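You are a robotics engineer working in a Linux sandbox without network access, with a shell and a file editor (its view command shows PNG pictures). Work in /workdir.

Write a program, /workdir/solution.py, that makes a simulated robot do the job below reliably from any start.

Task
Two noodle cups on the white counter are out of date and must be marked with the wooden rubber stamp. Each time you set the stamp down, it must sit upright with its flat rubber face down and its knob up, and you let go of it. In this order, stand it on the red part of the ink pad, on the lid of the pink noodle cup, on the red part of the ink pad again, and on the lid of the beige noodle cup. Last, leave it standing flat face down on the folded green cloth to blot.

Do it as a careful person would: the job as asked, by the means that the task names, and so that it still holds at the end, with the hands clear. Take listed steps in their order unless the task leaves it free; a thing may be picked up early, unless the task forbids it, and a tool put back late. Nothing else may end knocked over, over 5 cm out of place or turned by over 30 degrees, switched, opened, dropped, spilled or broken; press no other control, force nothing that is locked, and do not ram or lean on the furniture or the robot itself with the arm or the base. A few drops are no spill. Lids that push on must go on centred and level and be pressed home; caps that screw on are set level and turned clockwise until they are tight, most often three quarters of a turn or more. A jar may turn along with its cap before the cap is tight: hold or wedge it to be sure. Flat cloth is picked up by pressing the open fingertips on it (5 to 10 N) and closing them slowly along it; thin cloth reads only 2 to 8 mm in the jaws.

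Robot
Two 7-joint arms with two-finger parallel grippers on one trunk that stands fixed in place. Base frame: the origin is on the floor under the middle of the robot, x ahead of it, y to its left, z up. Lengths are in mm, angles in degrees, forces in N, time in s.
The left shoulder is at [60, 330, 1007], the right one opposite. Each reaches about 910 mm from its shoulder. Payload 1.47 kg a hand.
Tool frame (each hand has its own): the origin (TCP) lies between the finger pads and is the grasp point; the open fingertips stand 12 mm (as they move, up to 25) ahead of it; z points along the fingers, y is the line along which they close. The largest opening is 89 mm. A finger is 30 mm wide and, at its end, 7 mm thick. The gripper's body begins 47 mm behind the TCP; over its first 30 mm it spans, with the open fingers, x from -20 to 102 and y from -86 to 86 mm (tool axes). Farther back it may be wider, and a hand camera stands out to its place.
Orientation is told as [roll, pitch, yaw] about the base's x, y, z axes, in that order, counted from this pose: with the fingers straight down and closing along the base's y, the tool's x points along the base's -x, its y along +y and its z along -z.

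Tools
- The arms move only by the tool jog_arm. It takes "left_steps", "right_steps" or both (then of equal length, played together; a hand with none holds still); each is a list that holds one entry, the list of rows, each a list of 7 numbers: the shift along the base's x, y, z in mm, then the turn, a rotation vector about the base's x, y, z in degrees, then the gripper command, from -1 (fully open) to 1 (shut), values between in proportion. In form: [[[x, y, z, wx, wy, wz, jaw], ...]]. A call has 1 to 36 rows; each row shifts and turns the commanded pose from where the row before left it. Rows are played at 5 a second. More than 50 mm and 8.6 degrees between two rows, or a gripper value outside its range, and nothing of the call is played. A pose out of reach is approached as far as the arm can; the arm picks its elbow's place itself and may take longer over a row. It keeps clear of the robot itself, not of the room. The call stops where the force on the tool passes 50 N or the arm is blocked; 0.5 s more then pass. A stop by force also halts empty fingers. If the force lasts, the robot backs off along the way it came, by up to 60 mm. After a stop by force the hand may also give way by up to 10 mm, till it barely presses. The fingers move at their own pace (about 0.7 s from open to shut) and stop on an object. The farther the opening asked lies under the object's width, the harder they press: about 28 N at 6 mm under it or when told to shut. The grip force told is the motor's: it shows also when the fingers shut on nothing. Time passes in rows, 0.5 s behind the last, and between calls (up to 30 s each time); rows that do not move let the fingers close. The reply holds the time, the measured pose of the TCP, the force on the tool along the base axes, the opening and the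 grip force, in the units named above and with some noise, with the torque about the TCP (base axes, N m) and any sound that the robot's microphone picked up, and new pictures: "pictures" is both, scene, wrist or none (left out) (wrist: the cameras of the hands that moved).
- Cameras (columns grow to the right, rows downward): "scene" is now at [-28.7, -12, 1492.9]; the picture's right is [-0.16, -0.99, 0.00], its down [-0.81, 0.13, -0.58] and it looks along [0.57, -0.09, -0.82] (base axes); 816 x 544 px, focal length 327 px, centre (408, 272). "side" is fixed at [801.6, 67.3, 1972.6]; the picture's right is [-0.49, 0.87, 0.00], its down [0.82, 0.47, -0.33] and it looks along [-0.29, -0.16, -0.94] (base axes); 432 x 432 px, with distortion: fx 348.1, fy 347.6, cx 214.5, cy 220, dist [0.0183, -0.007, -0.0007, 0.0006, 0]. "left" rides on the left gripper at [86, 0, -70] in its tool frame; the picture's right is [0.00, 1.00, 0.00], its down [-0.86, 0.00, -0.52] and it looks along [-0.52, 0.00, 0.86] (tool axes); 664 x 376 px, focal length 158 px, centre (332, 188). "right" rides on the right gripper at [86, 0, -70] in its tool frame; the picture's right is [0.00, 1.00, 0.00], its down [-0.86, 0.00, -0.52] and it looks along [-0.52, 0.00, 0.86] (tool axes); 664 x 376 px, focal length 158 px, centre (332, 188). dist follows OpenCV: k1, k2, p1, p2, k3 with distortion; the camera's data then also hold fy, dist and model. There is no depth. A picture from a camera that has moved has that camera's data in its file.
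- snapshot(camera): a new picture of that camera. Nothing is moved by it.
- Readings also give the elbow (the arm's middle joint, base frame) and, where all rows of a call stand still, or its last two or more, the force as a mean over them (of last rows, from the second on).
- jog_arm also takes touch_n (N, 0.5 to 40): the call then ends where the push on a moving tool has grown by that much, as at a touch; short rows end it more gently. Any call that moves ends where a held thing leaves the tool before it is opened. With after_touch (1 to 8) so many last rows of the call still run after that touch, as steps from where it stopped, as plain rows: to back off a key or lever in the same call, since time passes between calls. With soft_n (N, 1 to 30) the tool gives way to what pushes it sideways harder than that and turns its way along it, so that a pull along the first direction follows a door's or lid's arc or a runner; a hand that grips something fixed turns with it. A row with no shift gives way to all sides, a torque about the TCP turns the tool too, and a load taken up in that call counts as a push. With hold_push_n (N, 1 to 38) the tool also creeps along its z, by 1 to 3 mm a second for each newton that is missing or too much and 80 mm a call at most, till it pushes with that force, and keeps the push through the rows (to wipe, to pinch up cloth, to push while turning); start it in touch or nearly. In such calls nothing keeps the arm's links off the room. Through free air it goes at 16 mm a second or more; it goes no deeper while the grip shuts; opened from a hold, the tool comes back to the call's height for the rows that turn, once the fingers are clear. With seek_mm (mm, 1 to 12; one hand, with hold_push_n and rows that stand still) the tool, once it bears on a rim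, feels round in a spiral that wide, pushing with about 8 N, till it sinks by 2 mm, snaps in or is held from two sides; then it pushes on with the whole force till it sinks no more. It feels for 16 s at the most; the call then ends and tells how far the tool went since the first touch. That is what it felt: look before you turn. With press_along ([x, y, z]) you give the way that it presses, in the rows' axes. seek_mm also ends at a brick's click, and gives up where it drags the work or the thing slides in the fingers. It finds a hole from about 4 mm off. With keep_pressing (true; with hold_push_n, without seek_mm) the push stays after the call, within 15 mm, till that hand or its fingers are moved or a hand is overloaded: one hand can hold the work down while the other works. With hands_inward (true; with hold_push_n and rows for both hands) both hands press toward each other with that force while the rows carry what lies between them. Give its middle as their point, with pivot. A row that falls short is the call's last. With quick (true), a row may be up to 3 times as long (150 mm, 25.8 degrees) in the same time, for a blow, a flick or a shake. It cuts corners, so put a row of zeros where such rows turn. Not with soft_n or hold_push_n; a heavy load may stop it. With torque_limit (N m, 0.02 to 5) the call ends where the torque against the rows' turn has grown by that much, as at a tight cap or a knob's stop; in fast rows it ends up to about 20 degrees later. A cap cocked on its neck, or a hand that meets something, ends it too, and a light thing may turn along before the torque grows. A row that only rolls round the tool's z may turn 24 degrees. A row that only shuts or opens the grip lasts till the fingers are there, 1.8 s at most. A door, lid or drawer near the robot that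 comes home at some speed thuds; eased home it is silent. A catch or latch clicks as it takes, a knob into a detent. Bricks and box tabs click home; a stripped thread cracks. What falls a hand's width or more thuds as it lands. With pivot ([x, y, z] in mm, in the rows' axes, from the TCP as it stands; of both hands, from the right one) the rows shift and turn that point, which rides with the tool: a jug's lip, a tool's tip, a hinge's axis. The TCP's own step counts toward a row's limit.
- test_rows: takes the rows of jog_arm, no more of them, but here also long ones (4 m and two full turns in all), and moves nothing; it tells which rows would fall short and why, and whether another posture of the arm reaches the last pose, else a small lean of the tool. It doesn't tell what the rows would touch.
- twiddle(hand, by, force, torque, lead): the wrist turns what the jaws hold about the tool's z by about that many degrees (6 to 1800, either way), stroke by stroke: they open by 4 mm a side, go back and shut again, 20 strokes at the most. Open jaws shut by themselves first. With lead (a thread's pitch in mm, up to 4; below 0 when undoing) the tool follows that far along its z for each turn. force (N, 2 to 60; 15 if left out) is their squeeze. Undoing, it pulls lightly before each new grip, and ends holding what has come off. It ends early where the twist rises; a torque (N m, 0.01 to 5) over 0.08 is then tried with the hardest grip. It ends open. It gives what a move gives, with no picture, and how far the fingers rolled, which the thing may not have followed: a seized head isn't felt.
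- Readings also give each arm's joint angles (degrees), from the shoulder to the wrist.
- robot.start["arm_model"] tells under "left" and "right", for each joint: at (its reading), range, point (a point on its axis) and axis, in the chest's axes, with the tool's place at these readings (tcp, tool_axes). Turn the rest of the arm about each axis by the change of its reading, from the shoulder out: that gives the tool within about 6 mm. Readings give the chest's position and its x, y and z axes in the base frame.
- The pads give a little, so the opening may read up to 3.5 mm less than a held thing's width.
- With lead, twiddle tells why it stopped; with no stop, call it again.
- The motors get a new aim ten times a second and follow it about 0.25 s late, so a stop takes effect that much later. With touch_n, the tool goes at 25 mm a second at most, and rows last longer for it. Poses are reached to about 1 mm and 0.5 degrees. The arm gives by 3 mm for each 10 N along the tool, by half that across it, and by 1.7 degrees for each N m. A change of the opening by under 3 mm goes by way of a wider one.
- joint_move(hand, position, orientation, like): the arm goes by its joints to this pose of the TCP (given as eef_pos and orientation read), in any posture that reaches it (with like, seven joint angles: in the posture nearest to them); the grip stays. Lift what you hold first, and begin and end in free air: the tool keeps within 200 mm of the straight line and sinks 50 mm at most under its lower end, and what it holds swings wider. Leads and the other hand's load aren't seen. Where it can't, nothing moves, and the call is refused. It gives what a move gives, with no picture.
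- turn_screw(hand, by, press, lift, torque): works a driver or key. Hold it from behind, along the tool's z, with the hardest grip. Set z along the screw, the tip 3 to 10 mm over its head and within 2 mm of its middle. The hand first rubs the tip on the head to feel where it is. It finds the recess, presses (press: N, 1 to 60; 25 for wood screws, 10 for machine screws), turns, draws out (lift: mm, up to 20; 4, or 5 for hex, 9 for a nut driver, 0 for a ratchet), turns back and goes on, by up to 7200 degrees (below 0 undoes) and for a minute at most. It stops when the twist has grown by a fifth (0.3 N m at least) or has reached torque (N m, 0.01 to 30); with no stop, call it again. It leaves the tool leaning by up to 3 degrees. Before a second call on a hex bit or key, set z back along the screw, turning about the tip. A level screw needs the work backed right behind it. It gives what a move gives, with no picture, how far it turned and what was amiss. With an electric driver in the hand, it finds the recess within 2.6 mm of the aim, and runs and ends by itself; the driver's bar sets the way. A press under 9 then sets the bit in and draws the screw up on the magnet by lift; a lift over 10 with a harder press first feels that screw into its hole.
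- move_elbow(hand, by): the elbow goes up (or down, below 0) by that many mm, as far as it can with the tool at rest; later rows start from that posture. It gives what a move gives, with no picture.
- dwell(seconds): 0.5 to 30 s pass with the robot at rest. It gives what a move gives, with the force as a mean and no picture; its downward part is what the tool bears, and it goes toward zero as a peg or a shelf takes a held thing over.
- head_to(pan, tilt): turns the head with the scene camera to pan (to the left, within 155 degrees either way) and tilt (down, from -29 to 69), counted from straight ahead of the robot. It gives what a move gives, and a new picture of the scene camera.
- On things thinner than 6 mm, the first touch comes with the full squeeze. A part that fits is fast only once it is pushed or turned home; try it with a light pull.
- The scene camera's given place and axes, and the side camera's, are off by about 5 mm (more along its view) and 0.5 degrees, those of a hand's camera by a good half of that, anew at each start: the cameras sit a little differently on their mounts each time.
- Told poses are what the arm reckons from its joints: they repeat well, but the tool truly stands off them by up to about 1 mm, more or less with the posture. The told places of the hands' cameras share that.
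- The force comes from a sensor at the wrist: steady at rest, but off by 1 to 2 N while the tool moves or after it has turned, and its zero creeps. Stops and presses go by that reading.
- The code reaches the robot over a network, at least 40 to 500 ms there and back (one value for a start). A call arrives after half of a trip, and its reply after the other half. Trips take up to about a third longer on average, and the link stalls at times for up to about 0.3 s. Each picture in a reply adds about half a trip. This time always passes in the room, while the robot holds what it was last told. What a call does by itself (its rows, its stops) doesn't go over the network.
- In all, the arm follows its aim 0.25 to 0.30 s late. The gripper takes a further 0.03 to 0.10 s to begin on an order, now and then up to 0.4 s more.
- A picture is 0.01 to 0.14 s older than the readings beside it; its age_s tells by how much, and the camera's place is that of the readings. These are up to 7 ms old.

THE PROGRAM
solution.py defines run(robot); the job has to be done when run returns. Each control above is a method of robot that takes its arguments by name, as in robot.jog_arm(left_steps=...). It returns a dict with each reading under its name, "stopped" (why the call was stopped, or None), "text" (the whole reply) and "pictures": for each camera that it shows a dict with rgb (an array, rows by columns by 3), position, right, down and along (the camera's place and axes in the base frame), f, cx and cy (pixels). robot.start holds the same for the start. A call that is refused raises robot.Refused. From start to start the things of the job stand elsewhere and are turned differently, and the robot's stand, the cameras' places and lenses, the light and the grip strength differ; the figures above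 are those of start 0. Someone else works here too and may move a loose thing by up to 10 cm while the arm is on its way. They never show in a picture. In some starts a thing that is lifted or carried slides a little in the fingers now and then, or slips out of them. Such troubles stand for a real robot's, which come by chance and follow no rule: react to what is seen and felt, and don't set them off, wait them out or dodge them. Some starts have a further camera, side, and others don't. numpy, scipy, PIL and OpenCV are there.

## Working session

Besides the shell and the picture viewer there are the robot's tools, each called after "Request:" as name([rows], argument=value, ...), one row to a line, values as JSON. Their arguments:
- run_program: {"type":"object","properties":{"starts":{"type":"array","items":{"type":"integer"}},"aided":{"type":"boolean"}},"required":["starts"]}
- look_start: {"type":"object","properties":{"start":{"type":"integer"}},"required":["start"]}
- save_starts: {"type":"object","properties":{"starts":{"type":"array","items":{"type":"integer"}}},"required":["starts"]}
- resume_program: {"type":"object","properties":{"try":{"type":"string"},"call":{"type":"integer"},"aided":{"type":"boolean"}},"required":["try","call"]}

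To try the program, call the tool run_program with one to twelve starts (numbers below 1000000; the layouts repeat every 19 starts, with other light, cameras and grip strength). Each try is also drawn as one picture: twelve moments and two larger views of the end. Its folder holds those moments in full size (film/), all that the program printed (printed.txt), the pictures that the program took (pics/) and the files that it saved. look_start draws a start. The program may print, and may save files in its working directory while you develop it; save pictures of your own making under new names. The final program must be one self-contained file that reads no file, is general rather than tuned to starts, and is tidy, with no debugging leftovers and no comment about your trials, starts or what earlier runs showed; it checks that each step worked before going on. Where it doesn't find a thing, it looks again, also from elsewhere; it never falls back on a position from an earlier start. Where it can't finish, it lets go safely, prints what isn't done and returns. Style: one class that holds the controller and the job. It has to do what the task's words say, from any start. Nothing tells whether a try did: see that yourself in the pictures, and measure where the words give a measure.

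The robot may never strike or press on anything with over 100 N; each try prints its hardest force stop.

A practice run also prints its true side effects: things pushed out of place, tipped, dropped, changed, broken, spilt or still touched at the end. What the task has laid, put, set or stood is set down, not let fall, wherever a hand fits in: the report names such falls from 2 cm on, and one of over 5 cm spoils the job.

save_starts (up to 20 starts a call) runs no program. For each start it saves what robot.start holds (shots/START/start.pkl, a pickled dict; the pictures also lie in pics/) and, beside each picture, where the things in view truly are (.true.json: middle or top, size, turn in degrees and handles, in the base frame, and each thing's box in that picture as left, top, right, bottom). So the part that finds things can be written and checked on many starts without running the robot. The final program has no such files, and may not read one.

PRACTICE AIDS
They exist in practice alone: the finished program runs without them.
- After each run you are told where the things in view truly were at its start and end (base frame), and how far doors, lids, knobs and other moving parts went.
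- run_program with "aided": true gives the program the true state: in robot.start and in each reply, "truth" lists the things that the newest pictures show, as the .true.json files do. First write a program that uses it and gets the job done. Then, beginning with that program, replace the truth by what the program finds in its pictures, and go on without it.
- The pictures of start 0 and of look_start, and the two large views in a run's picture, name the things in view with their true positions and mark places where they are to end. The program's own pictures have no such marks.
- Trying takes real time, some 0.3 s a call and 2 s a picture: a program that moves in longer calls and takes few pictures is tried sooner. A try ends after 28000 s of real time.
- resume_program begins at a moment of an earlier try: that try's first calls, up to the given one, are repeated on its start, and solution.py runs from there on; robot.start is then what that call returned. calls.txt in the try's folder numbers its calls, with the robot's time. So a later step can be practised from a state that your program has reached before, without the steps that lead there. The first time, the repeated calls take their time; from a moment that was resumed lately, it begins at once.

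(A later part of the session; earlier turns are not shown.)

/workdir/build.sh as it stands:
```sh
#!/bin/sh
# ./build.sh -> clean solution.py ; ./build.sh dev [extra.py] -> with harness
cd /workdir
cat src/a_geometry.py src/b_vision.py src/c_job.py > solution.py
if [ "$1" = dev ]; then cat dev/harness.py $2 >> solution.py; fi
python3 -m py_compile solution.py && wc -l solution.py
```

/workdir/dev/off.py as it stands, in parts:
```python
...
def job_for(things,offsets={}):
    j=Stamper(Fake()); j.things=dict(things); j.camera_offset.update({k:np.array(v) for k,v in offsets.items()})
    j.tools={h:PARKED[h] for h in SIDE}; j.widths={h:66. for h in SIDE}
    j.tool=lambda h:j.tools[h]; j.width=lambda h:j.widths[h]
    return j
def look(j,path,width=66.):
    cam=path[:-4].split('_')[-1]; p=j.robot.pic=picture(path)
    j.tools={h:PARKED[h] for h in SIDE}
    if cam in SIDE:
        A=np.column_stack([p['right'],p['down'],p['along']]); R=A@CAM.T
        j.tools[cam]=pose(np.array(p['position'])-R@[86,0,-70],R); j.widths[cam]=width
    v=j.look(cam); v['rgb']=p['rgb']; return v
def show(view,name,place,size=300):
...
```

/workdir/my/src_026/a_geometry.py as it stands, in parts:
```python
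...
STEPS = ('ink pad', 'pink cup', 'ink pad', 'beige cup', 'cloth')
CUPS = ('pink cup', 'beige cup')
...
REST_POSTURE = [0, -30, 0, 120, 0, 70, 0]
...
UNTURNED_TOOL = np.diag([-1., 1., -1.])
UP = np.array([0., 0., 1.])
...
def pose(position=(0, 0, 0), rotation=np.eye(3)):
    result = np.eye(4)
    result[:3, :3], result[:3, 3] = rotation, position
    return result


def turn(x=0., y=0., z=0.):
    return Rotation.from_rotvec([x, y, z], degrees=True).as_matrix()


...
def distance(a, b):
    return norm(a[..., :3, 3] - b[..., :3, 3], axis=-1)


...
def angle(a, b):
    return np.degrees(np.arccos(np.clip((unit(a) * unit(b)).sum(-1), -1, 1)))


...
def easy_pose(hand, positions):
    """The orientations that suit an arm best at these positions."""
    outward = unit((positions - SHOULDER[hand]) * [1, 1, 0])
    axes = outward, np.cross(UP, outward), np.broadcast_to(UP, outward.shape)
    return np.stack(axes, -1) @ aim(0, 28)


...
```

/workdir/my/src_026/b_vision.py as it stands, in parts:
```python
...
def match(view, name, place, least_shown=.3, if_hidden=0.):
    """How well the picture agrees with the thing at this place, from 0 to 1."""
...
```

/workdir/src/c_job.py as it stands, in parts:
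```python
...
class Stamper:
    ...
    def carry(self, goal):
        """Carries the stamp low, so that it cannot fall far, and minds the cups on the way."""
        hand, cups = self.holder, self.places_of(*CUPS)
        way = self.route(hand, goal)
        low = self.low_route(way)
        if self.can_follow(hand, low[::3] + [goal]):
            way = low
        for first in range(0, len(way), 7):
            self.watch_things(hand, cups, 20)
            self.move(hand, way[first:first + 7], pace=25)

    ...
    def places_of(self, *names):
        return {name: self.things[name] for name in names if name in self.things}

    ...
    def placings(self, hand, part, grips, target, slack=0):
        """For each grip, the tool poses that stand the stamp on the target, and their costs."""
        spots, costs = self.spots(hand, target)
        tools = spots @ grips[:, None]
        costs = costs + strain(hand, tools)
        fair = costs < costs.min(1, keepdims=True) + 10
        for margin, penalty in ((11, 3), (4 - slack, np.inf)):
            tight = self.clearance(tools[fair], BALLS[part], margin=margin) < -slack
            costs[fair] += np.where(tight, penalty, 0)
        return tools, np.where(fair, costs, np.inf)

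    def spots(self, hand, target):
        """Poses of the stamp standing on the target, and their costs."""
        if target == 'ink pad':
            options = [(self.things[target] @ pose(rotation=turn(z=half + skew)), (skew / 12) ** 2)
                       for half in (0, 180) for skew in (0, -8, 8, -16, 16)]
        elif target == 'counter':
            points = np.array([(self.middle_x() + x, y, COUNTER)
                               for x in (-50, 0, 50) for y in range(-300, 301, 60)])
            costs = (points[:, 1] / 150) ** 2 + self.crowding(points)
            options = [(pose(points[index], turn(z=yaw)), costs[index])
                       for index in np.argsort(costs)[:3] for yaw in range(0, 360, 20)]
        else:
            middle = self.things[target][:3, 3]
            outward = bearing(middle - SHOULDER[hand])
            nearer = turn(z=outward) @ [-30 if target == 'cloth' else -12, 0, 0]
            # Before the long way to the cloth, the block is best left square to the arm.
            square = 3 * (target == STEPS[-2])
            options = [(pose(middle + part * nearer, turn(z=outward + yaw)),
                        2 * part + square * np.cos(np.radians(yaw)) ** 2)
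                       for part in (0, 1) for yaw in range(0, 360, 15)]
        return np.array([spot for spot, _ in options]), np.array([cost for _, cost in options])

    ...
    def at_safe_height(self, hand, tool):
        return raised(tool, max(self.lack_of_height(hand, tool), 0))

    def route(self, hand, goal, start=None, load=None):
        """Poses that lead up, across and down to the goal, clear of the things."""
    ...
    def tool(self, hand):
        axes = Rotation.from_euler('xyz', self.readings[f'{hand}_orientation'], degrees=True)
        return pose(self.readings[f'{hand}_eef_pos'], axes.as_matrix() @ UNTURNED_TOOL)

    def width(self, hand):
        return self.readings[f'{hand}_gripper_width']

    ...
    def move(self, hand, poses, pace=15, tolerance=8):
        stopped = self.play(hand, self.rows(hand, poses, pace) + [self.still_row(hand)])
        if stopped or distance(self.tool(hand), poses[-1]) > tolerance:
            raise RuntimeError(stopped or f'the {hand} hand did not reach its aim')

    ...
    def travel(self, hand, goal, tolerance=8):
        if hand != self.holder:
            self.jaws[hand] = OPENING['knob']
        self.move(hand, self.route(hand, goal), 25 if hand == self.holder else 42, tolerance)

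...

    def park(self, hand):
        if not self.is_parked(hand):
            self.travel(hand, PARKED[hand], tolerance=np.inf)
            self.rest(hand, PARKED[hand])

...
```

```bash
cd /workdir && cat > dev/x_probe.py <<'E'
def _setup(job, px):
    def run():
        job.jaws['right'] = 0; job.jaws['left'] = job.width('left'); h = 'right'
        def say(tag): print(tag, np.round(job.readings['right_joint angles']), np.round(job.readings['right_eef_pos']), np.round(job.readings['right_elbow']), px.t)
        def jm(place, like):
            axes = Rotation.from_matrix(place[:3, :3] @ UNTURNED_TOOL)
            try:
                job.readings = px.joint_move(hand=h, position=place[:3, 3].tolist(), orientation=axes.as_euler('xyz', degrees=True).tolist(), **({'like': like} if like else {})); return True
            except px.Refused: return False
        point = np.array([660., -50, 1080])
        job.move(h, [pose(point, job.tool(h)[:3, :3])], 25, 40); say('moved')
        for i in range(2):
            try: job.readings = px.move_elbow(hand=h, by=200); say('elbow')
            except px.Refused as e: print('refused', e)
        place = pose(point, easy_pose(h, point))
        ok = jm(place, REST_POSTURE); say(f'rest {ok}')
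        if not ok:
            j = list(job.readings['right_joint angles']); s = np.sign(j[4])
            ok = jm(place, j[:4] + [j[4] - 180 * s, -j[5], j[6] + 180 * s]); say(f'flip {ok}')
        if not ok:
            job.move(h, [place], 25, 40); say('pitched')
            ok = jm(place, REST_POSTURE); say(f'rest {ok}')
    job.run = run
E
./build.sh dev dev/x_probe.py
```

```text
1443 solution.py
```

Request:
resume_program(try="026_start135", call=135, aided=true)

```text
start 135: the program ran to its end; ended at 204 s after 10 calls; force stops 0; side effects: stamp is still touched; picture: runs/031_start135/film.png
truly, at the start (base frame, mm): rubber stamp middle [642.0, 79.0, 839.0], turned -16.0 degrees; ink pad top [752.0, -146.0, 814.0], turned 67.0 degrees; prawn noodle cup middle [768.0, 44.0, 856.0], turned 87.0 degrees; mushroom noodle cup middle [660.0, -358.0, 856.0], turned 110.0 degrees; folded cleaning cloth middle [708.0, 318.0, 810.0], turned -162.0 degrees
truly, at the end (base frame, mm): rubber stamp middle [656.0, -51.0, 1052.0], turned -76.0 degrees; ink pad top [752.0, -146.0, 814.0], turned 67.0 degrees; prawn noodle cup middle [768.0, 44.0, 856.0], turned 87.0 degrees; mushroom noodle cup middle [660.0, -358.0, 856.0], turned 110.0 degrees; folded cleaning cloth middle [708.0, 318.0, 810.0], turned -162.0 degrees; ink pad middle [719.0, -132.0, 808.0], turned 67.0 degrees; rusk price key middle [928.0, -61.0, 887.0], slid to -0.0 (shut 0.0, open 2.0); biscuit price key middle [928.0, -24.0, 887.0], slid to -0.0 (shut 0.0, open 2.0); sweets price key middle [928.0, -99.0, 887.0], slid to -0.0 (shut 0.0, open 2.0); print key middle [928.0, -136.0, 887.0], slid to -0.0 (shut 0.0, open 2.0); shop scale tare button middle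 [896.0, 160.0, 864.0], slid to -0.0 (shut 0.0, open 2.0); empty roll core middle [874.0, -245.0, 808.0], turned -150.0 degrees; label printer middle [987.0, -80.0, 842.0], turned -90.0 degrees; printer lid middle [1052.0, -80.0, 889.0], turned to -0.0 degrees (shut 0.0, open 105.0)
truly, parts that move: shop scale tare button slides from 0 (shut) to 2 (open) mm: -0 at the start, -0 to -0 on the way, -0 at the end; biscuit price key slides from 0 (shut) to 2 (open) mm: -0 at the start, -0 to -0 on the way, -0 at the end; rusk price key slides from 0 (shut) to 2 (open) mm: -0 at the start, -0 to -0 on the way, -0 at the end; sweets price key slides from 0 (shut) to 2 (open) mm: -0 at the start, -0 to -0 on the way, -0 at the end; print key slides from 0 (shut) to 2 (open) mm: -0 at the start, -0 to -0 on the way, -0 at the end; left counter drawer slides from 0 (shut) to 380 (open) mm: 0 at the start, 0 to 0 on the way, 0 at the end; printer lid turns from 0 (shut) to 105 (open) degrees: -0 at the start, -0 to -0 on the way, -0 at the end
moved [ -30.   38.   84.   97.   95.  -32. -124.] [ 660.  -50. 1080.] [ 246. -378. 1234.] 197.6
elbow [ -24.   27.   69.   94.  116.  -22. -136.] [ 660.  -50. 1080.] [ 218. -348. 1259.] 199.2
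elbow [ -16.   23.   53.   88.  146.  -19. -162.] [ 660.  -51. 1080.] [ 211. -329. 1264.] 200.8
rest False [ -16.   23.   53.   88.  146.  -19. -162.] [ 660.  -51. 1080.] [ 211. -329. 1264.] 200.8
flip False [ -16.   23.   53.   88.  146.  -19. -162.] [ 660.  -51. 1080.] [ 211. -329. 1264.] 200.8
pitched [  10.   57.   78.   31.  108.  -76. -165.] [ 659.  -51. 1080.] [ 299. -235. 1157.] 203.4
rest False [  10.   57.   78.   31.  108.  -76. -165.] [ 659.  -51. 1080.] [ 299. -235. 1157.] 203.4
```

```bash
cd /workdir && cp my/src_026/c_job.py src/c_job.py && python3 - <<'E'
p='src/c_job.py'; s=open(p).read()
def rep(a,b):
    global s
    assert s.count(a)==1,a
    s=s.replace(a,b)
rep("""        hand, cups = self.holder, self.places_of(*CUPS)
        way = self.route(hand, goal)
""","""        hand, cups = self.holder, self.places_of(*CUPS)
        if distance(self.tool(hand), goal) > 400:
            self.straighten_wrist(hand)
        way = self.route(hand, goal)
""")
rep("""    def park(self, hand):
""","""    def straighten_wrist(self, hand):
        \"\"\"A wrist that is bent backward shortens the reach: tips the hand down on the spot.\"\"\"
        if self.readings[f'{hand}_joint angles'][5] < 0:
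            here = self.tool(hand)[:3, 3]
            self.travel(hand, self.at_safe_height(hand, pose(here, easy_pose(hand, here))))

    def park(self, hand):
""")
open(p,'w').write(s)
E
cat > dev/x_move.py <<'E'
def _setup(job, px):
    mv = job.move
    def move(hand, poses, pace=15, tolerance=8):
        try: mv(hand, poses, pace, tolerance)
        finally:
            if job.holder == hand: print('    MOVE', hand, np.round(job.tool(hand)[:3, 3]), 'tilt', round(float(angle(job.tool(hand)[:3, 2], -UP))), 'j', np.round(job.readings[hand + '_joint angles']))
    job.move = move
E
./build.sh dev dev/x_move.py
```

```text
1425 solution.py
```

Request:
run_program(starts=[135,2,3,10], aided=true)

```text
start 135: the program ran to its end; ended at 221 s after 156 calls; force stops 0; side effects: none; picture: runs/032_start135/film.png
truly, at the start (base frame, mm): rubber stamp middle [642.0, 79.0, 839.0], turned -16.0 degrees; ink pad top [752.0, -146.0, 814.0], turned 67.0 degrees; prawn noodle cup middle [768.0, 44.0, 856.0], turned 87.0 degrees; mushroom noodle cup middle [660.0, -358.0, 856.0], turned 110.0 degrees; folded cleaning cloth middle [708.0, 318.0, 810.0], turned -162.0 degrees
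truly, at the end (base frame, mm): rubber stamp middle [686.0, 294.0, 859.0], turned -59.0 degrees; ink pad top [752.0, -146.0, 814.0], turned 67.0 degrees; prawn noodle cup middle [768.0, 44.0, 856.0], turned 87.0 degrees; mushroom noodle cup middle [660.0, -358.0, 856.0], turned 110.0 degrees; folded cleaning cloth middle [708.0, 318.0, 810.0], turned -162.0 degrees
truly, parts that move: shop scale tare button slides from 0 (shut) to 2 (open) mm: -0 at the start, -0 to -0 on the way, -0 at the end; biscuit price key slides from 0 (shut) to 2 (open) mm: -0 at the start, -0 to -0 on the way, -0 at the end; rusk price key slides from 0 (shut) to 2 (open) mm: -0 at the start, -0 to -0 on the way, -0 at the end; sweets price key slides from 0 (shut) to 2 (open) mm: -0 at the start, -0 to -0 on the way, -0 at the end; left counter drawer slides from 0 (shut) to 380 (open) mm: 0 at the start, 0 to 0 on the way, 0 at the end; print key slides from 0 (shut) to 2 (open) mm: -0 at the start, -0 to -0 on the way, -0 at the end; printer lid turns from 0 (shut) to 105 (open) degrees: -0 at the start, -0 to -0 on the way, -0 at the end; right counter drawer slides from 0 (shut) to 380 (open) mm: 0 at the start, 0 to 0 on the way, 0 at the end
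>cloth: the pink cup is not seen where it was.
Both cups are stamped and the stamp stands on the cloth.

start 2: the program ran to its end; ended at 200 s after 148 calls; force stops 0; side effects: none; picture: runs/032_start2/film.png
truly, at the start (base frame, mm): rubber stamp middle [642.0, 79.0, 839.0], turned -16.0 degrees; ink pad top [752.0, -146.0, 814.0], turned 67.0 degrees; prawn noodle cup middle [768.0, 44.0, 856.0], turned 87.0 degrees; mushroom noodle cup middle [660.0, -358.0, 856.0], turned 110.0 degrees; folded cleaning cloth middle [708.0, 318.0, 810.0], turned -162.0 degrees
truly, at the end (base frame, mm): rubber stamp middle [685.0, 294.0, 859.0], turned 119.0 degrees; ink pad top [752.0, -146.0, 814.0], turned 67.0 degrees; prawn noodle cup middle [768.0, 44.0, 856.0], turned 87.0 degrees; mushroom noodle cup middle [660.0, -358.0, 856.0], turned 110.0 degrees; folded cleaning cloth middle [708.0, 318.0, 810.0], turned -162.0 degrees
truly, parts that move: biscuit price key slides from 0 (shut) to 2 (open) mm: -0 at the start, -0 to -0 on the way, -0 at the end; shop scale tare button slides from 0 (shut) to 2 (open) mm: -0 at the start, -0 to -0 on the way, -0 at the end; rusk price key slides from 0 (shut) to 2 (open) mm: -0 at the start, -0 to -0 on the way, -0 at the end; sweets price key slides from 0 (shut) to 2 (open) mm: -0 at the start, -0 to -0 on the way, -0 at the end; print key slides from 0 (shut) to 2 (open) mm: -0 at the start, -0 to -0 on the way, -0 at the end; left counter drawer slides from 0 (shut) to 380 (open) mm: 0 at the start, 0 to 0 on the way, 0 at the end; printer lid turns from 0 (shut) to 105 (open) degrees: -0 at the start, -0 to -0 on the way, -0 at the end; right counter drawer slides from 0 (shut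) to 380 (open) mm: 0 at the start, 0 to 0 on the way, 0 at the end
Both cups are stamped and the stamp stands on the cloth.

start 3: the program ran to its end; ended at 166 s after 151 calls; force stops 0; side effects: none; picture: runs/032_start3/film.png
truly, at the start (base frame, mm): rubber stamp middle [749.0, -106.0, 839.0], turned -161.0 degrees; ink pad top [557.0, -167.0, 814.0], turned -131.0 degrees; prawn noodle cup middle [719.0, 36.0, 856.0], turned 59.0 degrees; mushroom noodle cup middle [687.0, -432.0, 856.0], turned 87.0 degrees; folded cleaning cloth middle [741.0, 307.0, 810.0], turned 152.0 degrees; ink pad middle [584.0, -191.0, 808.0], turned -131.0 degrees
truly, at the end (base frame, mm): rubber stamp middle [714.0, 283.0, 859.0], turned -65.0 degrees; ink pad top [557.0, -167.0, 814.0], turned -131.0 degrees; prawn noodle cup middle [719.0, 36.0, 856.0], turned 59.0 degrees; mushroom noodle cup middle [687.0, -432.0, 856.0], turned 87.0 degrees; folded cleaning cloth middle [741.0, 307.0, 810.0], turned 152.0 degrees
truly, parts that move: print key slides from 0 (shut) to 2 (open) mm: -0 at the start, -0 to -0 on the way, -0 at the end; sweets price key slides from 0 (shut) to 2 (open) mm: -0 at the start, -0 to -0 on the way, -0 at the end; rusk price key slides from 0 (shut) to 2 (open) mm: -0 at the start, -0 to -0 on the way, -0 at the end; biscuit price key slides from 0 (shut) to 2 (open) mm: -0 at the start, -0 to -0 on the way, -0 at the end; shop scale tare button slides from 0 (shut) to 2 (open) mm: -0 at the start, -0 to -0 on the way, -0 at the end; printer lid turns from 0 (shut) to 105 (open) degrees: -0 at the start, -0 to -0 on the way, -0 at the end; left counter drawer slides from 0 (shut) to 380 (open) mm: 0 at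 the start, 0 to 0 on the way, 0 at the end; right counter drawer slides from 0 (shut) to 380 (open) mm: 0 at the start, 0 to 0 on the way, 0 at the end
Both cups are stamped and the stamp stands on the cloth.

start 10: the program ran to its end; ended at 246 s after 178 calls; force stops 0; side effects: none; picture: runs/032_start10/film.png
truly, at the start (base frame, mm): rubber stamp middle [717.0, 100.0, 839.0], turned -143.0 degrees; ink pad top [810.0, -94.0, 814.0], turned 83.0 degrees; prawn noodle cup middle [830.0, 70.0, 856.0], turned -90.0 degrees; mushroom noodle cup middle [804.0, -403.0, 856.0], turned 31.0 degrees; folded cleaning cloth middle [766.0, 253.0, 810.0], turned -71.0 degrees
truly, at the end (base frame, mm): rubber stamp middle [743.0, 234.0, 859.0], turned -69.0 degrees; ink pad top [810.0, -94.0, 814.0], turned 83.0 degrees; prawn noodle cup middle [830.0, 70.0, 856.0], turned -90.0 degrees; mushroom noodle cup middle [804.0, -403.0, 856.0], turned 31.0 degrees; folded cleaning cloth middle [766.0, 253.0, 810.0], turned -71.0 degrees
truly, parts that move: shop scale tare button slides from 0 (shut) to 2 (open) mm: -0 at the start, -0 to -0 on the way, -0 at the end; biscuit price key slides from 0 (shut) to 2 (open) mm: -0 at the start, -0 to -0 on the way, -0 at the end; rusk price key slides from 0 (shut) to 2 (open) mm: -0 at the start, -0 to -0 on the way, -0 at the end; sweets price key slides from 0 (shut) to 2 (open) mm: -0 at the start, -0 to -0 on the way, -0 at the end; print key slides from 0 (shut) to 2 (open) mm: -0 at the start, -0 to -0 on the way, -0 at the end; left counter drawer slides from 0 (shut) to 380 (open) mm: 0 at the start, 0 to 0 on the way, 0 at the end; printer lid turns from 0 (shut) to 105 (open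) degrees: -0 at the start, -0 to -0 on the way, -0 at the end; right counter drawer slides from 0 (shut) to 380 (open) mm: 0 at the start, 0 to 0 on the way, 0 at the end
>beige cup: the beige cup is not seen where it was.
Both cups are stamped and the stamp stands on the cloth.
```

```bash
cd /workdir && for s in 135 2 3 10; do echo == $s; sed -n '/stand_on \[.beige/,$p' runs/032_start$s/out.txt | grep -E "MOVE|choose_grip|On the|test:|pass_on" | cut -c1-150; done; grep -B5 -A3 "not seen" runs/032_start10/out.txt | cut -c1-170; grep -E "choose_grip|set_down|pass_on" runs/032_start10/out.txt | cut -c1-120
```

```text
== 135
 159.5 #116 choose_grip ['cloth'] right knob tilt 52 head -3 strain 0.6 cam 0.8 cpu 0.1
    MOVE right [ 653. -357.  999.] tilt 52 j [ 25.   3. -29. 136.  -5. -11.   7.]
    MOVE right [ 653. -358. 1012.] tilt 28 j [ 22.   5. -25. 115.   4.  33.  -3.]
    MOVE right [ 732. -229. 1000.] tilt 33 j [ 24.  20. -17. 100.  12.  29.  -6.]
    MOVE right [ 788.  -79. 1004.] tilt 38 j [26. 36. -9. 77. 12. 30. -6.]
On the way to the cloth: the pink cup is not seen where it was.
    MOVE right [ 788.  -79. 1008.] tilt 38 j [26. 36. -9. 77. 12. 30. -5.]
    MOVE right [ 796.   42. 1002.] tilt 43 j [30. 48. -6. 60. 10. 29. -5.]
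    MOVE right [ 751.  183. 1001.] tilt 48 j [38. 57. -3. 48.  8. 27. -5.]
    MOVE right [685. 284. 913.] tilt 52 j [47. 67. -5. 47.  9. 14. -5.]
    MOVE right [680. 286. 904.] tilt 52 j [48. 67. -5. 48.  9. 13. -4.]
    MOVE right [681. 287. 902.] tilt 52 j [47. 68. -3. 47.  9. 13. -6.]
== 2
 145.4 #114 choose_grip ['cloth'] right knob tilt 60 head -3 strain 1.1 cam 0.9 cpu 0.2
    MOVE right [ 654. -358.  998.] tilt 60 j [-66.  24.  80. 133.  47. -33. -56.]
    MOVE right [ 654. -358. 1010.] tilt 28 j [  0.   4.  -3. 115.  -0.  32.   0.]
    MOVE right [ 732. -229.  999.] tilt 35 j [  7.  19.   2. 102.   0.  24.   2.]
    MOVE right [ 789.  -78. 1003.] tilt 42 j [14. 34.  6. 82. -2. 22.  3.]
    MOVE right [ 781.   71. 1000.] tilt 50 j [24. 45.  7. 70. -5. 15.  4.]
    MOVE right [717. 222. 938.] tilt 57 j [37. 58.  4. 63. -9.  3.  7.]
    MOVE right [682. 288. 912.] tilt 60 j [43. 67.  2. 53. -9.  0.  7.]
    MOVE right [679. 287. 904.] tilt 60 j [42. 67.  3. 55. -8. -2.  8.]
    MOVE right [678. 287. 901.] tilt 60 j [44. 67.  1. 55. -8. -1.  9.]
== 3
 122.7 #117 choose_grip ['cloth'] right knob tilt 60 head -7 strain 1.1 cam 0.9 cpu 0.1
    MOVE right [ 678. -430.  998.] tilt 60 j [-40.  13.  30. 132.  -6. -23.  -3.]
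    MOVE right [ 678. -430. 1011.] tilt 29 j [-32.  11.  24. 108.  -9.  34.   6.]
    MOVE right [ 738. -302.  999.] tilt 34 j [-23.  21.  28. 101. -18.  27.  14.]
    MOVE right [ 786. -152.  910.] tilt 41 j [ -2.  39.  17.  92. -30.  11.  25.]
    MOVE right [ 793.   -4. 1001.] tilt 48 j [  6.  43.  24.  76. -32.  18.  22.]
    MOVE right [ 759.  146. 1001.] tilt 54 j [ 20.  52.  21.  63. -35.  14.  22.]
    MOVE right [713. 273. 910.] tilt 60 j [ 35.  74.  16.  40. -36.   8.  21.]
    MOVE right [708. 276. 905.] tilt 60 j [ 36.  74.  12.  41. -37.   6.  26.]
    MOVE right [708. 277. 900.] tilt 60 j [ 38.  74.  10.  41. -37.   6.  28.]
== 10
 163.0 #121 choose_grip ['cloth'] right knob tilt 52 head -6 strain 0.6 cam 0.8 cpu 0.2
    MOVE right [ 798. -402. 1000.] tilt 52 j [ -4.  28.  -2. 100.   0.   0.   1.]
 176.2 #130 pass_on ['cloth'] False cpu 0.1
    MOVE right [ 759. -281.  999.] tilt 52 j [  9.  21.  -6. 111.  -2.  -4.   5.]
    MOVE right [ 746. -240.  893.] tilt 52 j [ 14.  32.  -7. 115.  -1. -18.   6.]
    MOVE right [ 746. -240.  886.] tilt 52 j [ 14.  33.  -7. 115.  -1. -19.   6.]
    MOVE right [ 746. -241.  882.] tilt 52 j [ 14.  33.  -7. 115.  -1. -20.   6.]
 195.8 #146 choose_grip ['cloth'] right knob tilt 52 head 3 strain 0.6 cam 0.8 cpu 0.1
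    MOVE right [ 745. -242.  887.] tilt 52 j [ 18.  33. -11. 115.   2. -19.   6.]
    MOVE right [ 746. -242. 1012.] tilt 28 j [ 9. 23. -2. 90.  2. 39. -1.]
    MOVE right [ 755. -116.  906.] tilt 35 j [16. 34.  1. 94. -0. 17.  1.]
    MOVE right [668.  32. 904.] tilt 42 j [ 35.  31.  -5. 106.  -4.   2.  11.]
    MOVE right [698. 182. 908.] tilt 50 j [39. 50. -1. 76. -6.  3.  9.]
    MOVE right [740. 222. 913.] tilt 52 j [38. 67.  3. 47. -6. 14.  4.]
    MOVE right [736. 229. 906.] tilt 52 j [40. 68. -0. 46. -6. 14.  8.]
    MOVE right [736. 229. 902.] tilt 52 j [40. 69. -2. 46. -6. 14. 10.]
 132.9 #96 take_hold ['right', 'knob']  | knob [808. -91. 875.] tilt 0 yaw 84 err [-0. -0. -0.] true tilt 0 yaw -96.0 w 30.8 F [0.1, 0.4, 0.3] j [24. 47. -8. 78. -4. 20. 
    MOVE right [802. -92. 903.] tilt 36 j [24. 45. -7. 78. -4. 22. 15.]
 134.4 #98 look ['scene'] clot ink  pink | knob [808. -91. 895.] tilt 0 yaw 84 err [-1. -0.  0.] true tilt 0 yaw -96.0 cpu 0.1
 134.4 #99 choose_spot ['beige cup'] [-0.  0.] cpu 0.0
 134.4 #101 look ['right'] ink  | knob [808. -93. 891.] tilt 5 yaw 74 err [-1. -2. -4.] true tilt 0 yaw -96.0 cpu 0.3
On the way to the beige cup: the beige cup is not seen where it was.
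    MOVE right [ 803.  -92. 1012.] tilt 36 j [23. 39. -6. 69. -4. 37. 13.]
 138.9 #103 look ['right'] beig clot ink  pink | knob [ 808.  -92. 1000.] tilt 5 yaw 74 err [-1. -1. -4.] true tilt 0 yaw -96.0 cpu 0.2
 138.9 #104 choose_spot ['beige cup'] [0. 0.] cpu 0.0
  18.9 #14 choose_grip ['ink pad'] right knob tilt 36 head 7 strain 0.6 cam 0.6 cpu 0.1
  55.5 #38 set_down ['ink pad'] True cpu 2.5
  55.5 #39 choose_grip ['pink cup'] right knob tilt 52 head 15 strain 0.6 cam 0.8 cpu 0.2
  88.5 #63 set_down ['pink cup'] True cpu 1.3
  88.5 #64 choose_grip ['ink pad'] right knob tilt 52 head 28 strain 1.4 cam 0.8 cpu 0.1
 121.2 #88 set_down ['ink pad'] True cpu 1.3
 121.2 #89 choose_grip ['beige cup'] right knob tilt 36 head 9 strain 0.1 cam 0.6 cpu 0.2
 163.0 #120 set_down ['beige cup'] True cpu 1.4
 163.0 #121 choose_grip ['cloth'] right knob tilt 52 head -6 strain 0.6 cam 0.8 cpu 0.2
 176.2 #130 set_down ['cloth'] False cpu 0.0
 176.2 #130 pass_on ['cloth'] False cpu 0.1
 195.8 #145 set_down ['counter'] True cpu 1.2
 195.8 #146 choose_grip ['cloth'] right knob tilt 52 head 3 strain 0.6 cam 0.8 cpu 0.1
 238.0 #175 set_down ['cloth'] True cpu 1.5
```

```bash
cd /workdir; sed -n '/#121 choose_grip/,/#146 choose_grip/p' runs/032_start10/out.txt | cut -c1-200 | head -20; grep -B3 -A2 "not seen" runs/032_start135/out.txt | cut -c1-170; ls runs/032_start10/pics | sed -n '40,60p' | tr '\n' ' '
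```

```text
 163.0 #121 choose_grip ['cloth'] right knob tilt 52 head -6 strain 0.6 cam 0.8 cpu 0.2
 166.1 #123 look ['right'] beig ink  cpu 0.1
 166.1 #123 watch_stamp ['right']  | knob [ 805. -401.  973.] tilt 0 yaw 67 err [-0.  1.  0.] true tilt 0 yaw -113.0 cpu 0.2
 171.2 #126 look ['right'] beig ink  cpu 0.1
 171.2 #126 watch_stamp ['right']  | knob [ 806. -403.  973.] tilt 0 yaw 68 err [ 1. -1.  0.] true tilt 0 yaw -113.0 cpu 0.1
 174.7 #128 take_hold ['right', 'knob']  | knob [ 806. -402.  973.] tilt 0 yaw 68 err [1. 0. 0.] true tilt 0 yaw -113.0 w 30.5 F [0.1, -0.3, 0.1] j [ -3.  30.  -2. 101.   0.  -2.   1.] cpu 0.0
    MOVE right [ 798. -402. 1000.] tilt 52 j [ -4.  28.  -2. 100.   0.   0.   1.]
 176.2 #130 look ['scene'] beig clot ink  pink | knob [ 806. -403.  993.] tilt 0 yaw 68 err [1. 0. 1.] true tilt 0 yaw -113.0 cpu 0.1
 176.2 #130 choose_spot ['cloth'] None cpu 0.0
 176.2 #130 set_down ['cloth'] False cpu 0.0
 176.2 #130 pass_on ['cloth'] False cpu 0.1
 176.2 #131 choose_spot ['counter'] [ 753. -240.] cpu 0.0
 176.2 #133 look ['right'] beig ink  | knob [ 806. -403.  993.] tilt 0 yaw 68 err [1. 0. 1.] true tilt 0 yaw -113.0 cpu 0.2
    MOVE right [ 759. -281.  999.] tilt 52 j [  9.  21.  -6. 111.  -2.  -4.   5.]
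 181.1 #135 look ['right'] beig ink  pink | knob [ 767. -281.  992.] tilt 0 yaw 77 err [ 1. -1.  0.] true tilt 0 yaw -105.0 cpu 0.2
    MOVE right [ 746. -240.  893.] tilt 52 j [ 14.  32.  -7. 115.  -1. -18.   6.]
 184.2 #136 carry []  cpu 0.5
 184.2 #137 look ['right'] beig ink  pink | knob [ 753. -240.  886.] tilt 0 yaw 80 err [0. 0. 0.] true tilt 0 yaw -102.0 cpu 0.2
    MOVE right [ 746. -240.  886.] tilt 52 j [ 14.  33.  -7. 115.  -1. -19.   6.]
 186.2 #139 look ['right'] beig ink  pink | knob [ 754. -240.  879.] tilt 0 yaw 80 err [1. 0. 0.] true tilt 0 yaw -102.0 cpu 0.1
 181.4 #131 look ['right'] beig ink  pink | knob [ 739. -228.  991.] tilt 19 yaw 83 err [ 1. -0.  0.] true tilt 19 yaw -96.0 cpu 0.2
    MOVE right [ 788.  -79. 1004.] tilt 38 j [26. 36. -9. 77. 12. 30. -6.]
 186.0 #133 look ['right'] clot | knob [795. -76. 996.] tilt 14 yaw 93 err [-0.  1.  1.] true tilt 14 yaw -86.0 cpu 0.2
On the way to the cloth: the pink cup is not seen where it was.
    MOVE right [ 788.  -79. 1008.] tilt 38 j [26. 36. -9. 77. 12. 30. -5.]
 188.1 #135 look ['right'] clot | knob [ 794.  -77. 1000.] tilt 14 yaw 93 err [-1.  0.  0.] true tilt 14 yaw -86.0 cpu 0.2
045_right.png 049_right.json 049_right.png 053_right.json 053_right.png 057_scene.json 057_scene.png 060_right.json 060_right.png 063_right.json 063_right.png 065_right.json 065_right.png 067_right.json 067_right.png 071_right.json 071_right.png 075_right.json 075_right.png 078_right.json 078_right.png 
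```

```bash
cd /workdir && cat > /tmp/a.py <<'E'
import sys,glob; sys.path.insert(0,'/workdir/dev')
from off import *
cases=[('032_start10',101,'beige cup',(804,-403)),('027_start134',29,'beige cup',(736,-309)),('032_start135',133,'pink cup',(768,44))]
ims=[]
for run,n,name,xy in cases:
    calls=[l.split() for l in open(f'/workdir/runs/{run}/calls.txt')]
    k=sum(1 for c in calls if c[0].isdigit() and int(c[0])<=n and c[-1] in('snapshot','head_to'))
    fs=sorted(f for f in glob.glob(f'/workdir/runs/{run}/pics/*.png') if not f.split('/')[-1].startswith('000'))
    f=fs[k-1]; print(f)
    j=job_for({name:pose((*xy,912))}); v=look(j,f,31)
    print(match(v,name,pose((*xy,912)),.12,1))
    ims.append(np.hstack([cv2.resize(v['rgb'][...,::-1],(354,200)),show(v,name,pose((*xy,912)))]))
cv2.imwrite('my/a.png',np.vstack(ims))
E
python3 /tmp/a.py
```

```text
/workdir/runs/032_start10/pics/119_right.png
0.49005183577537537
/workdir/runs/027_start134/pics/033_right.png
0.4517190456390381
/workdir/runs/032_start135/pics/157_right.png
0.3805238902568817
```

View /workdir/my/a.png

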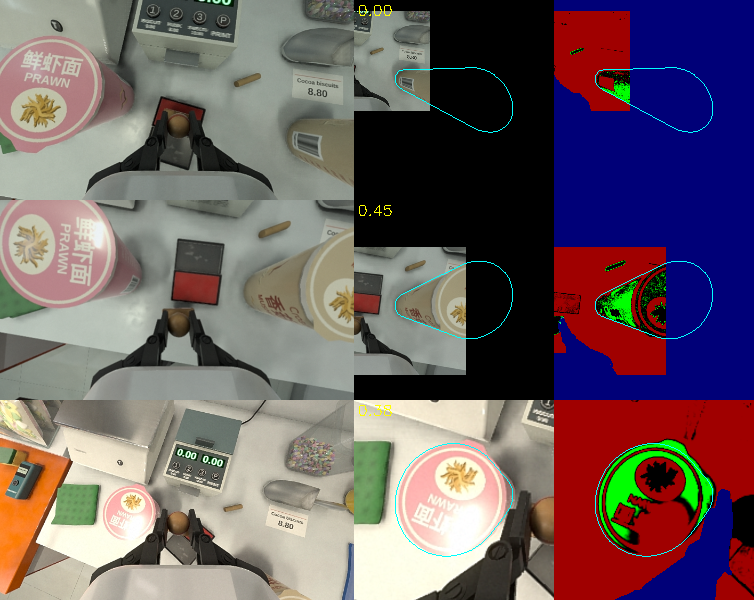

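```bash
cd /workdir && python3 - <<'E'
p='src/c_job.py'; s=open(p).read()
def rep(a,b):
    global s
    assert s.count(a)==1,a
    s=s.replace(a,b)
rep("""        \"\"\"For each grip, the tool poses that stand the stamp on the target, and their costs.\"\"\"
        spots, costs = self.spots(hand, target)
""","""        \"\"\"For each grip, the tool poses that stand the stamp on the target, and their costs.

        Slack (mm) eases the limits for a stamp in hand, which never sits quite as planned.
        \"\"\"
        spots, costs = self.spots(hand, target, slack)
""")
rep("    def spots(self, hand, target):","    def spots(self, hand, target, slack):")
old=s[s.index("            nearer = turn(z=outward)"):s.index("        return np.array([spot for spot, _ in options])")]
new="""            inward, leeway = turn(z=outward) @ [-1, 0, 0], 30 if target == 'cloth' else 12
            # Before the long way to the cloth, the block is best left square to the arm.
            square = 3 * (target == STEPS[-2])
            options = [(pose(middle + nearer * inward, turn(z=outward + yaw)),
                        2 * (nearer / leeway) ** 2 + square * np.cos(np.radians(yaw)) ** 2)
                       for nearer in sorted({0, leeway, leeway + 3 * slack})
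                       for yaw in range(0, 360, 15)]
"""
rep(old,new)
open(p,'w').write(s)
E
./build.sh dev; sed -n '/def spots/,/def middle_x/p' src/c_job.py
```

```text
1422 solution.py
    def spots(self, hand, target, slack):
        """Poses of the stamp standing on the target, and their costs."""
        if target == 'ink pad':
            options = [(self.things[target] @ pose(rotation=turn(z=half + skew)), (skew / 12) ** 2)
                       for half in (0, 180) for skew in (0, -8, 8, -16, 16)]
        elif target == 'counter':
            points = np.array([(self.middle_x() + x, y, COUNTER)
                               for x in (-50, 0, 50) for y in range(-300, 301, 60)])
            costs = (points[:, 1] / 150) ** 2 + self.crowding(points)
            options = [(pose(points[index], turn(z=yaw)), costs[index])
                       for index in np.argsort(costs)[:3] for yaw in range(0, 360, 20)]
        else:
            middle = self.things[target][:3, 3]
            outward = bearing(middle - SHOULDER[hand])
            inward, leeway = turn(z=outward) @ [-1, 0, 0], 30 if target == 'cloth' else 12
            # Before the long way to the cloth, the block is best left square to the arm.
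            square = 3 * (target == STEPS[-2])
            options = [(pose(middle + nearer * inward, turn(z=outward + yaw)),
                        2 * (nearer / leeway) ** 2 + square * np.cos(np.radians(yaw)) ** 2)
                       for nearer in sorted({0, leeway, leeway + 3 * slack})
                       for yaw in range(0, 360, 15)]
        return np.array([spot for spot, _ in options]), np.array([cost for _, cost in options])

    def middle_x(self):
```

```bash
cd /workdir && ./build.sh && awk 'length>100' solution.py | wc -l
```

```text
1347 solution.py
0
```

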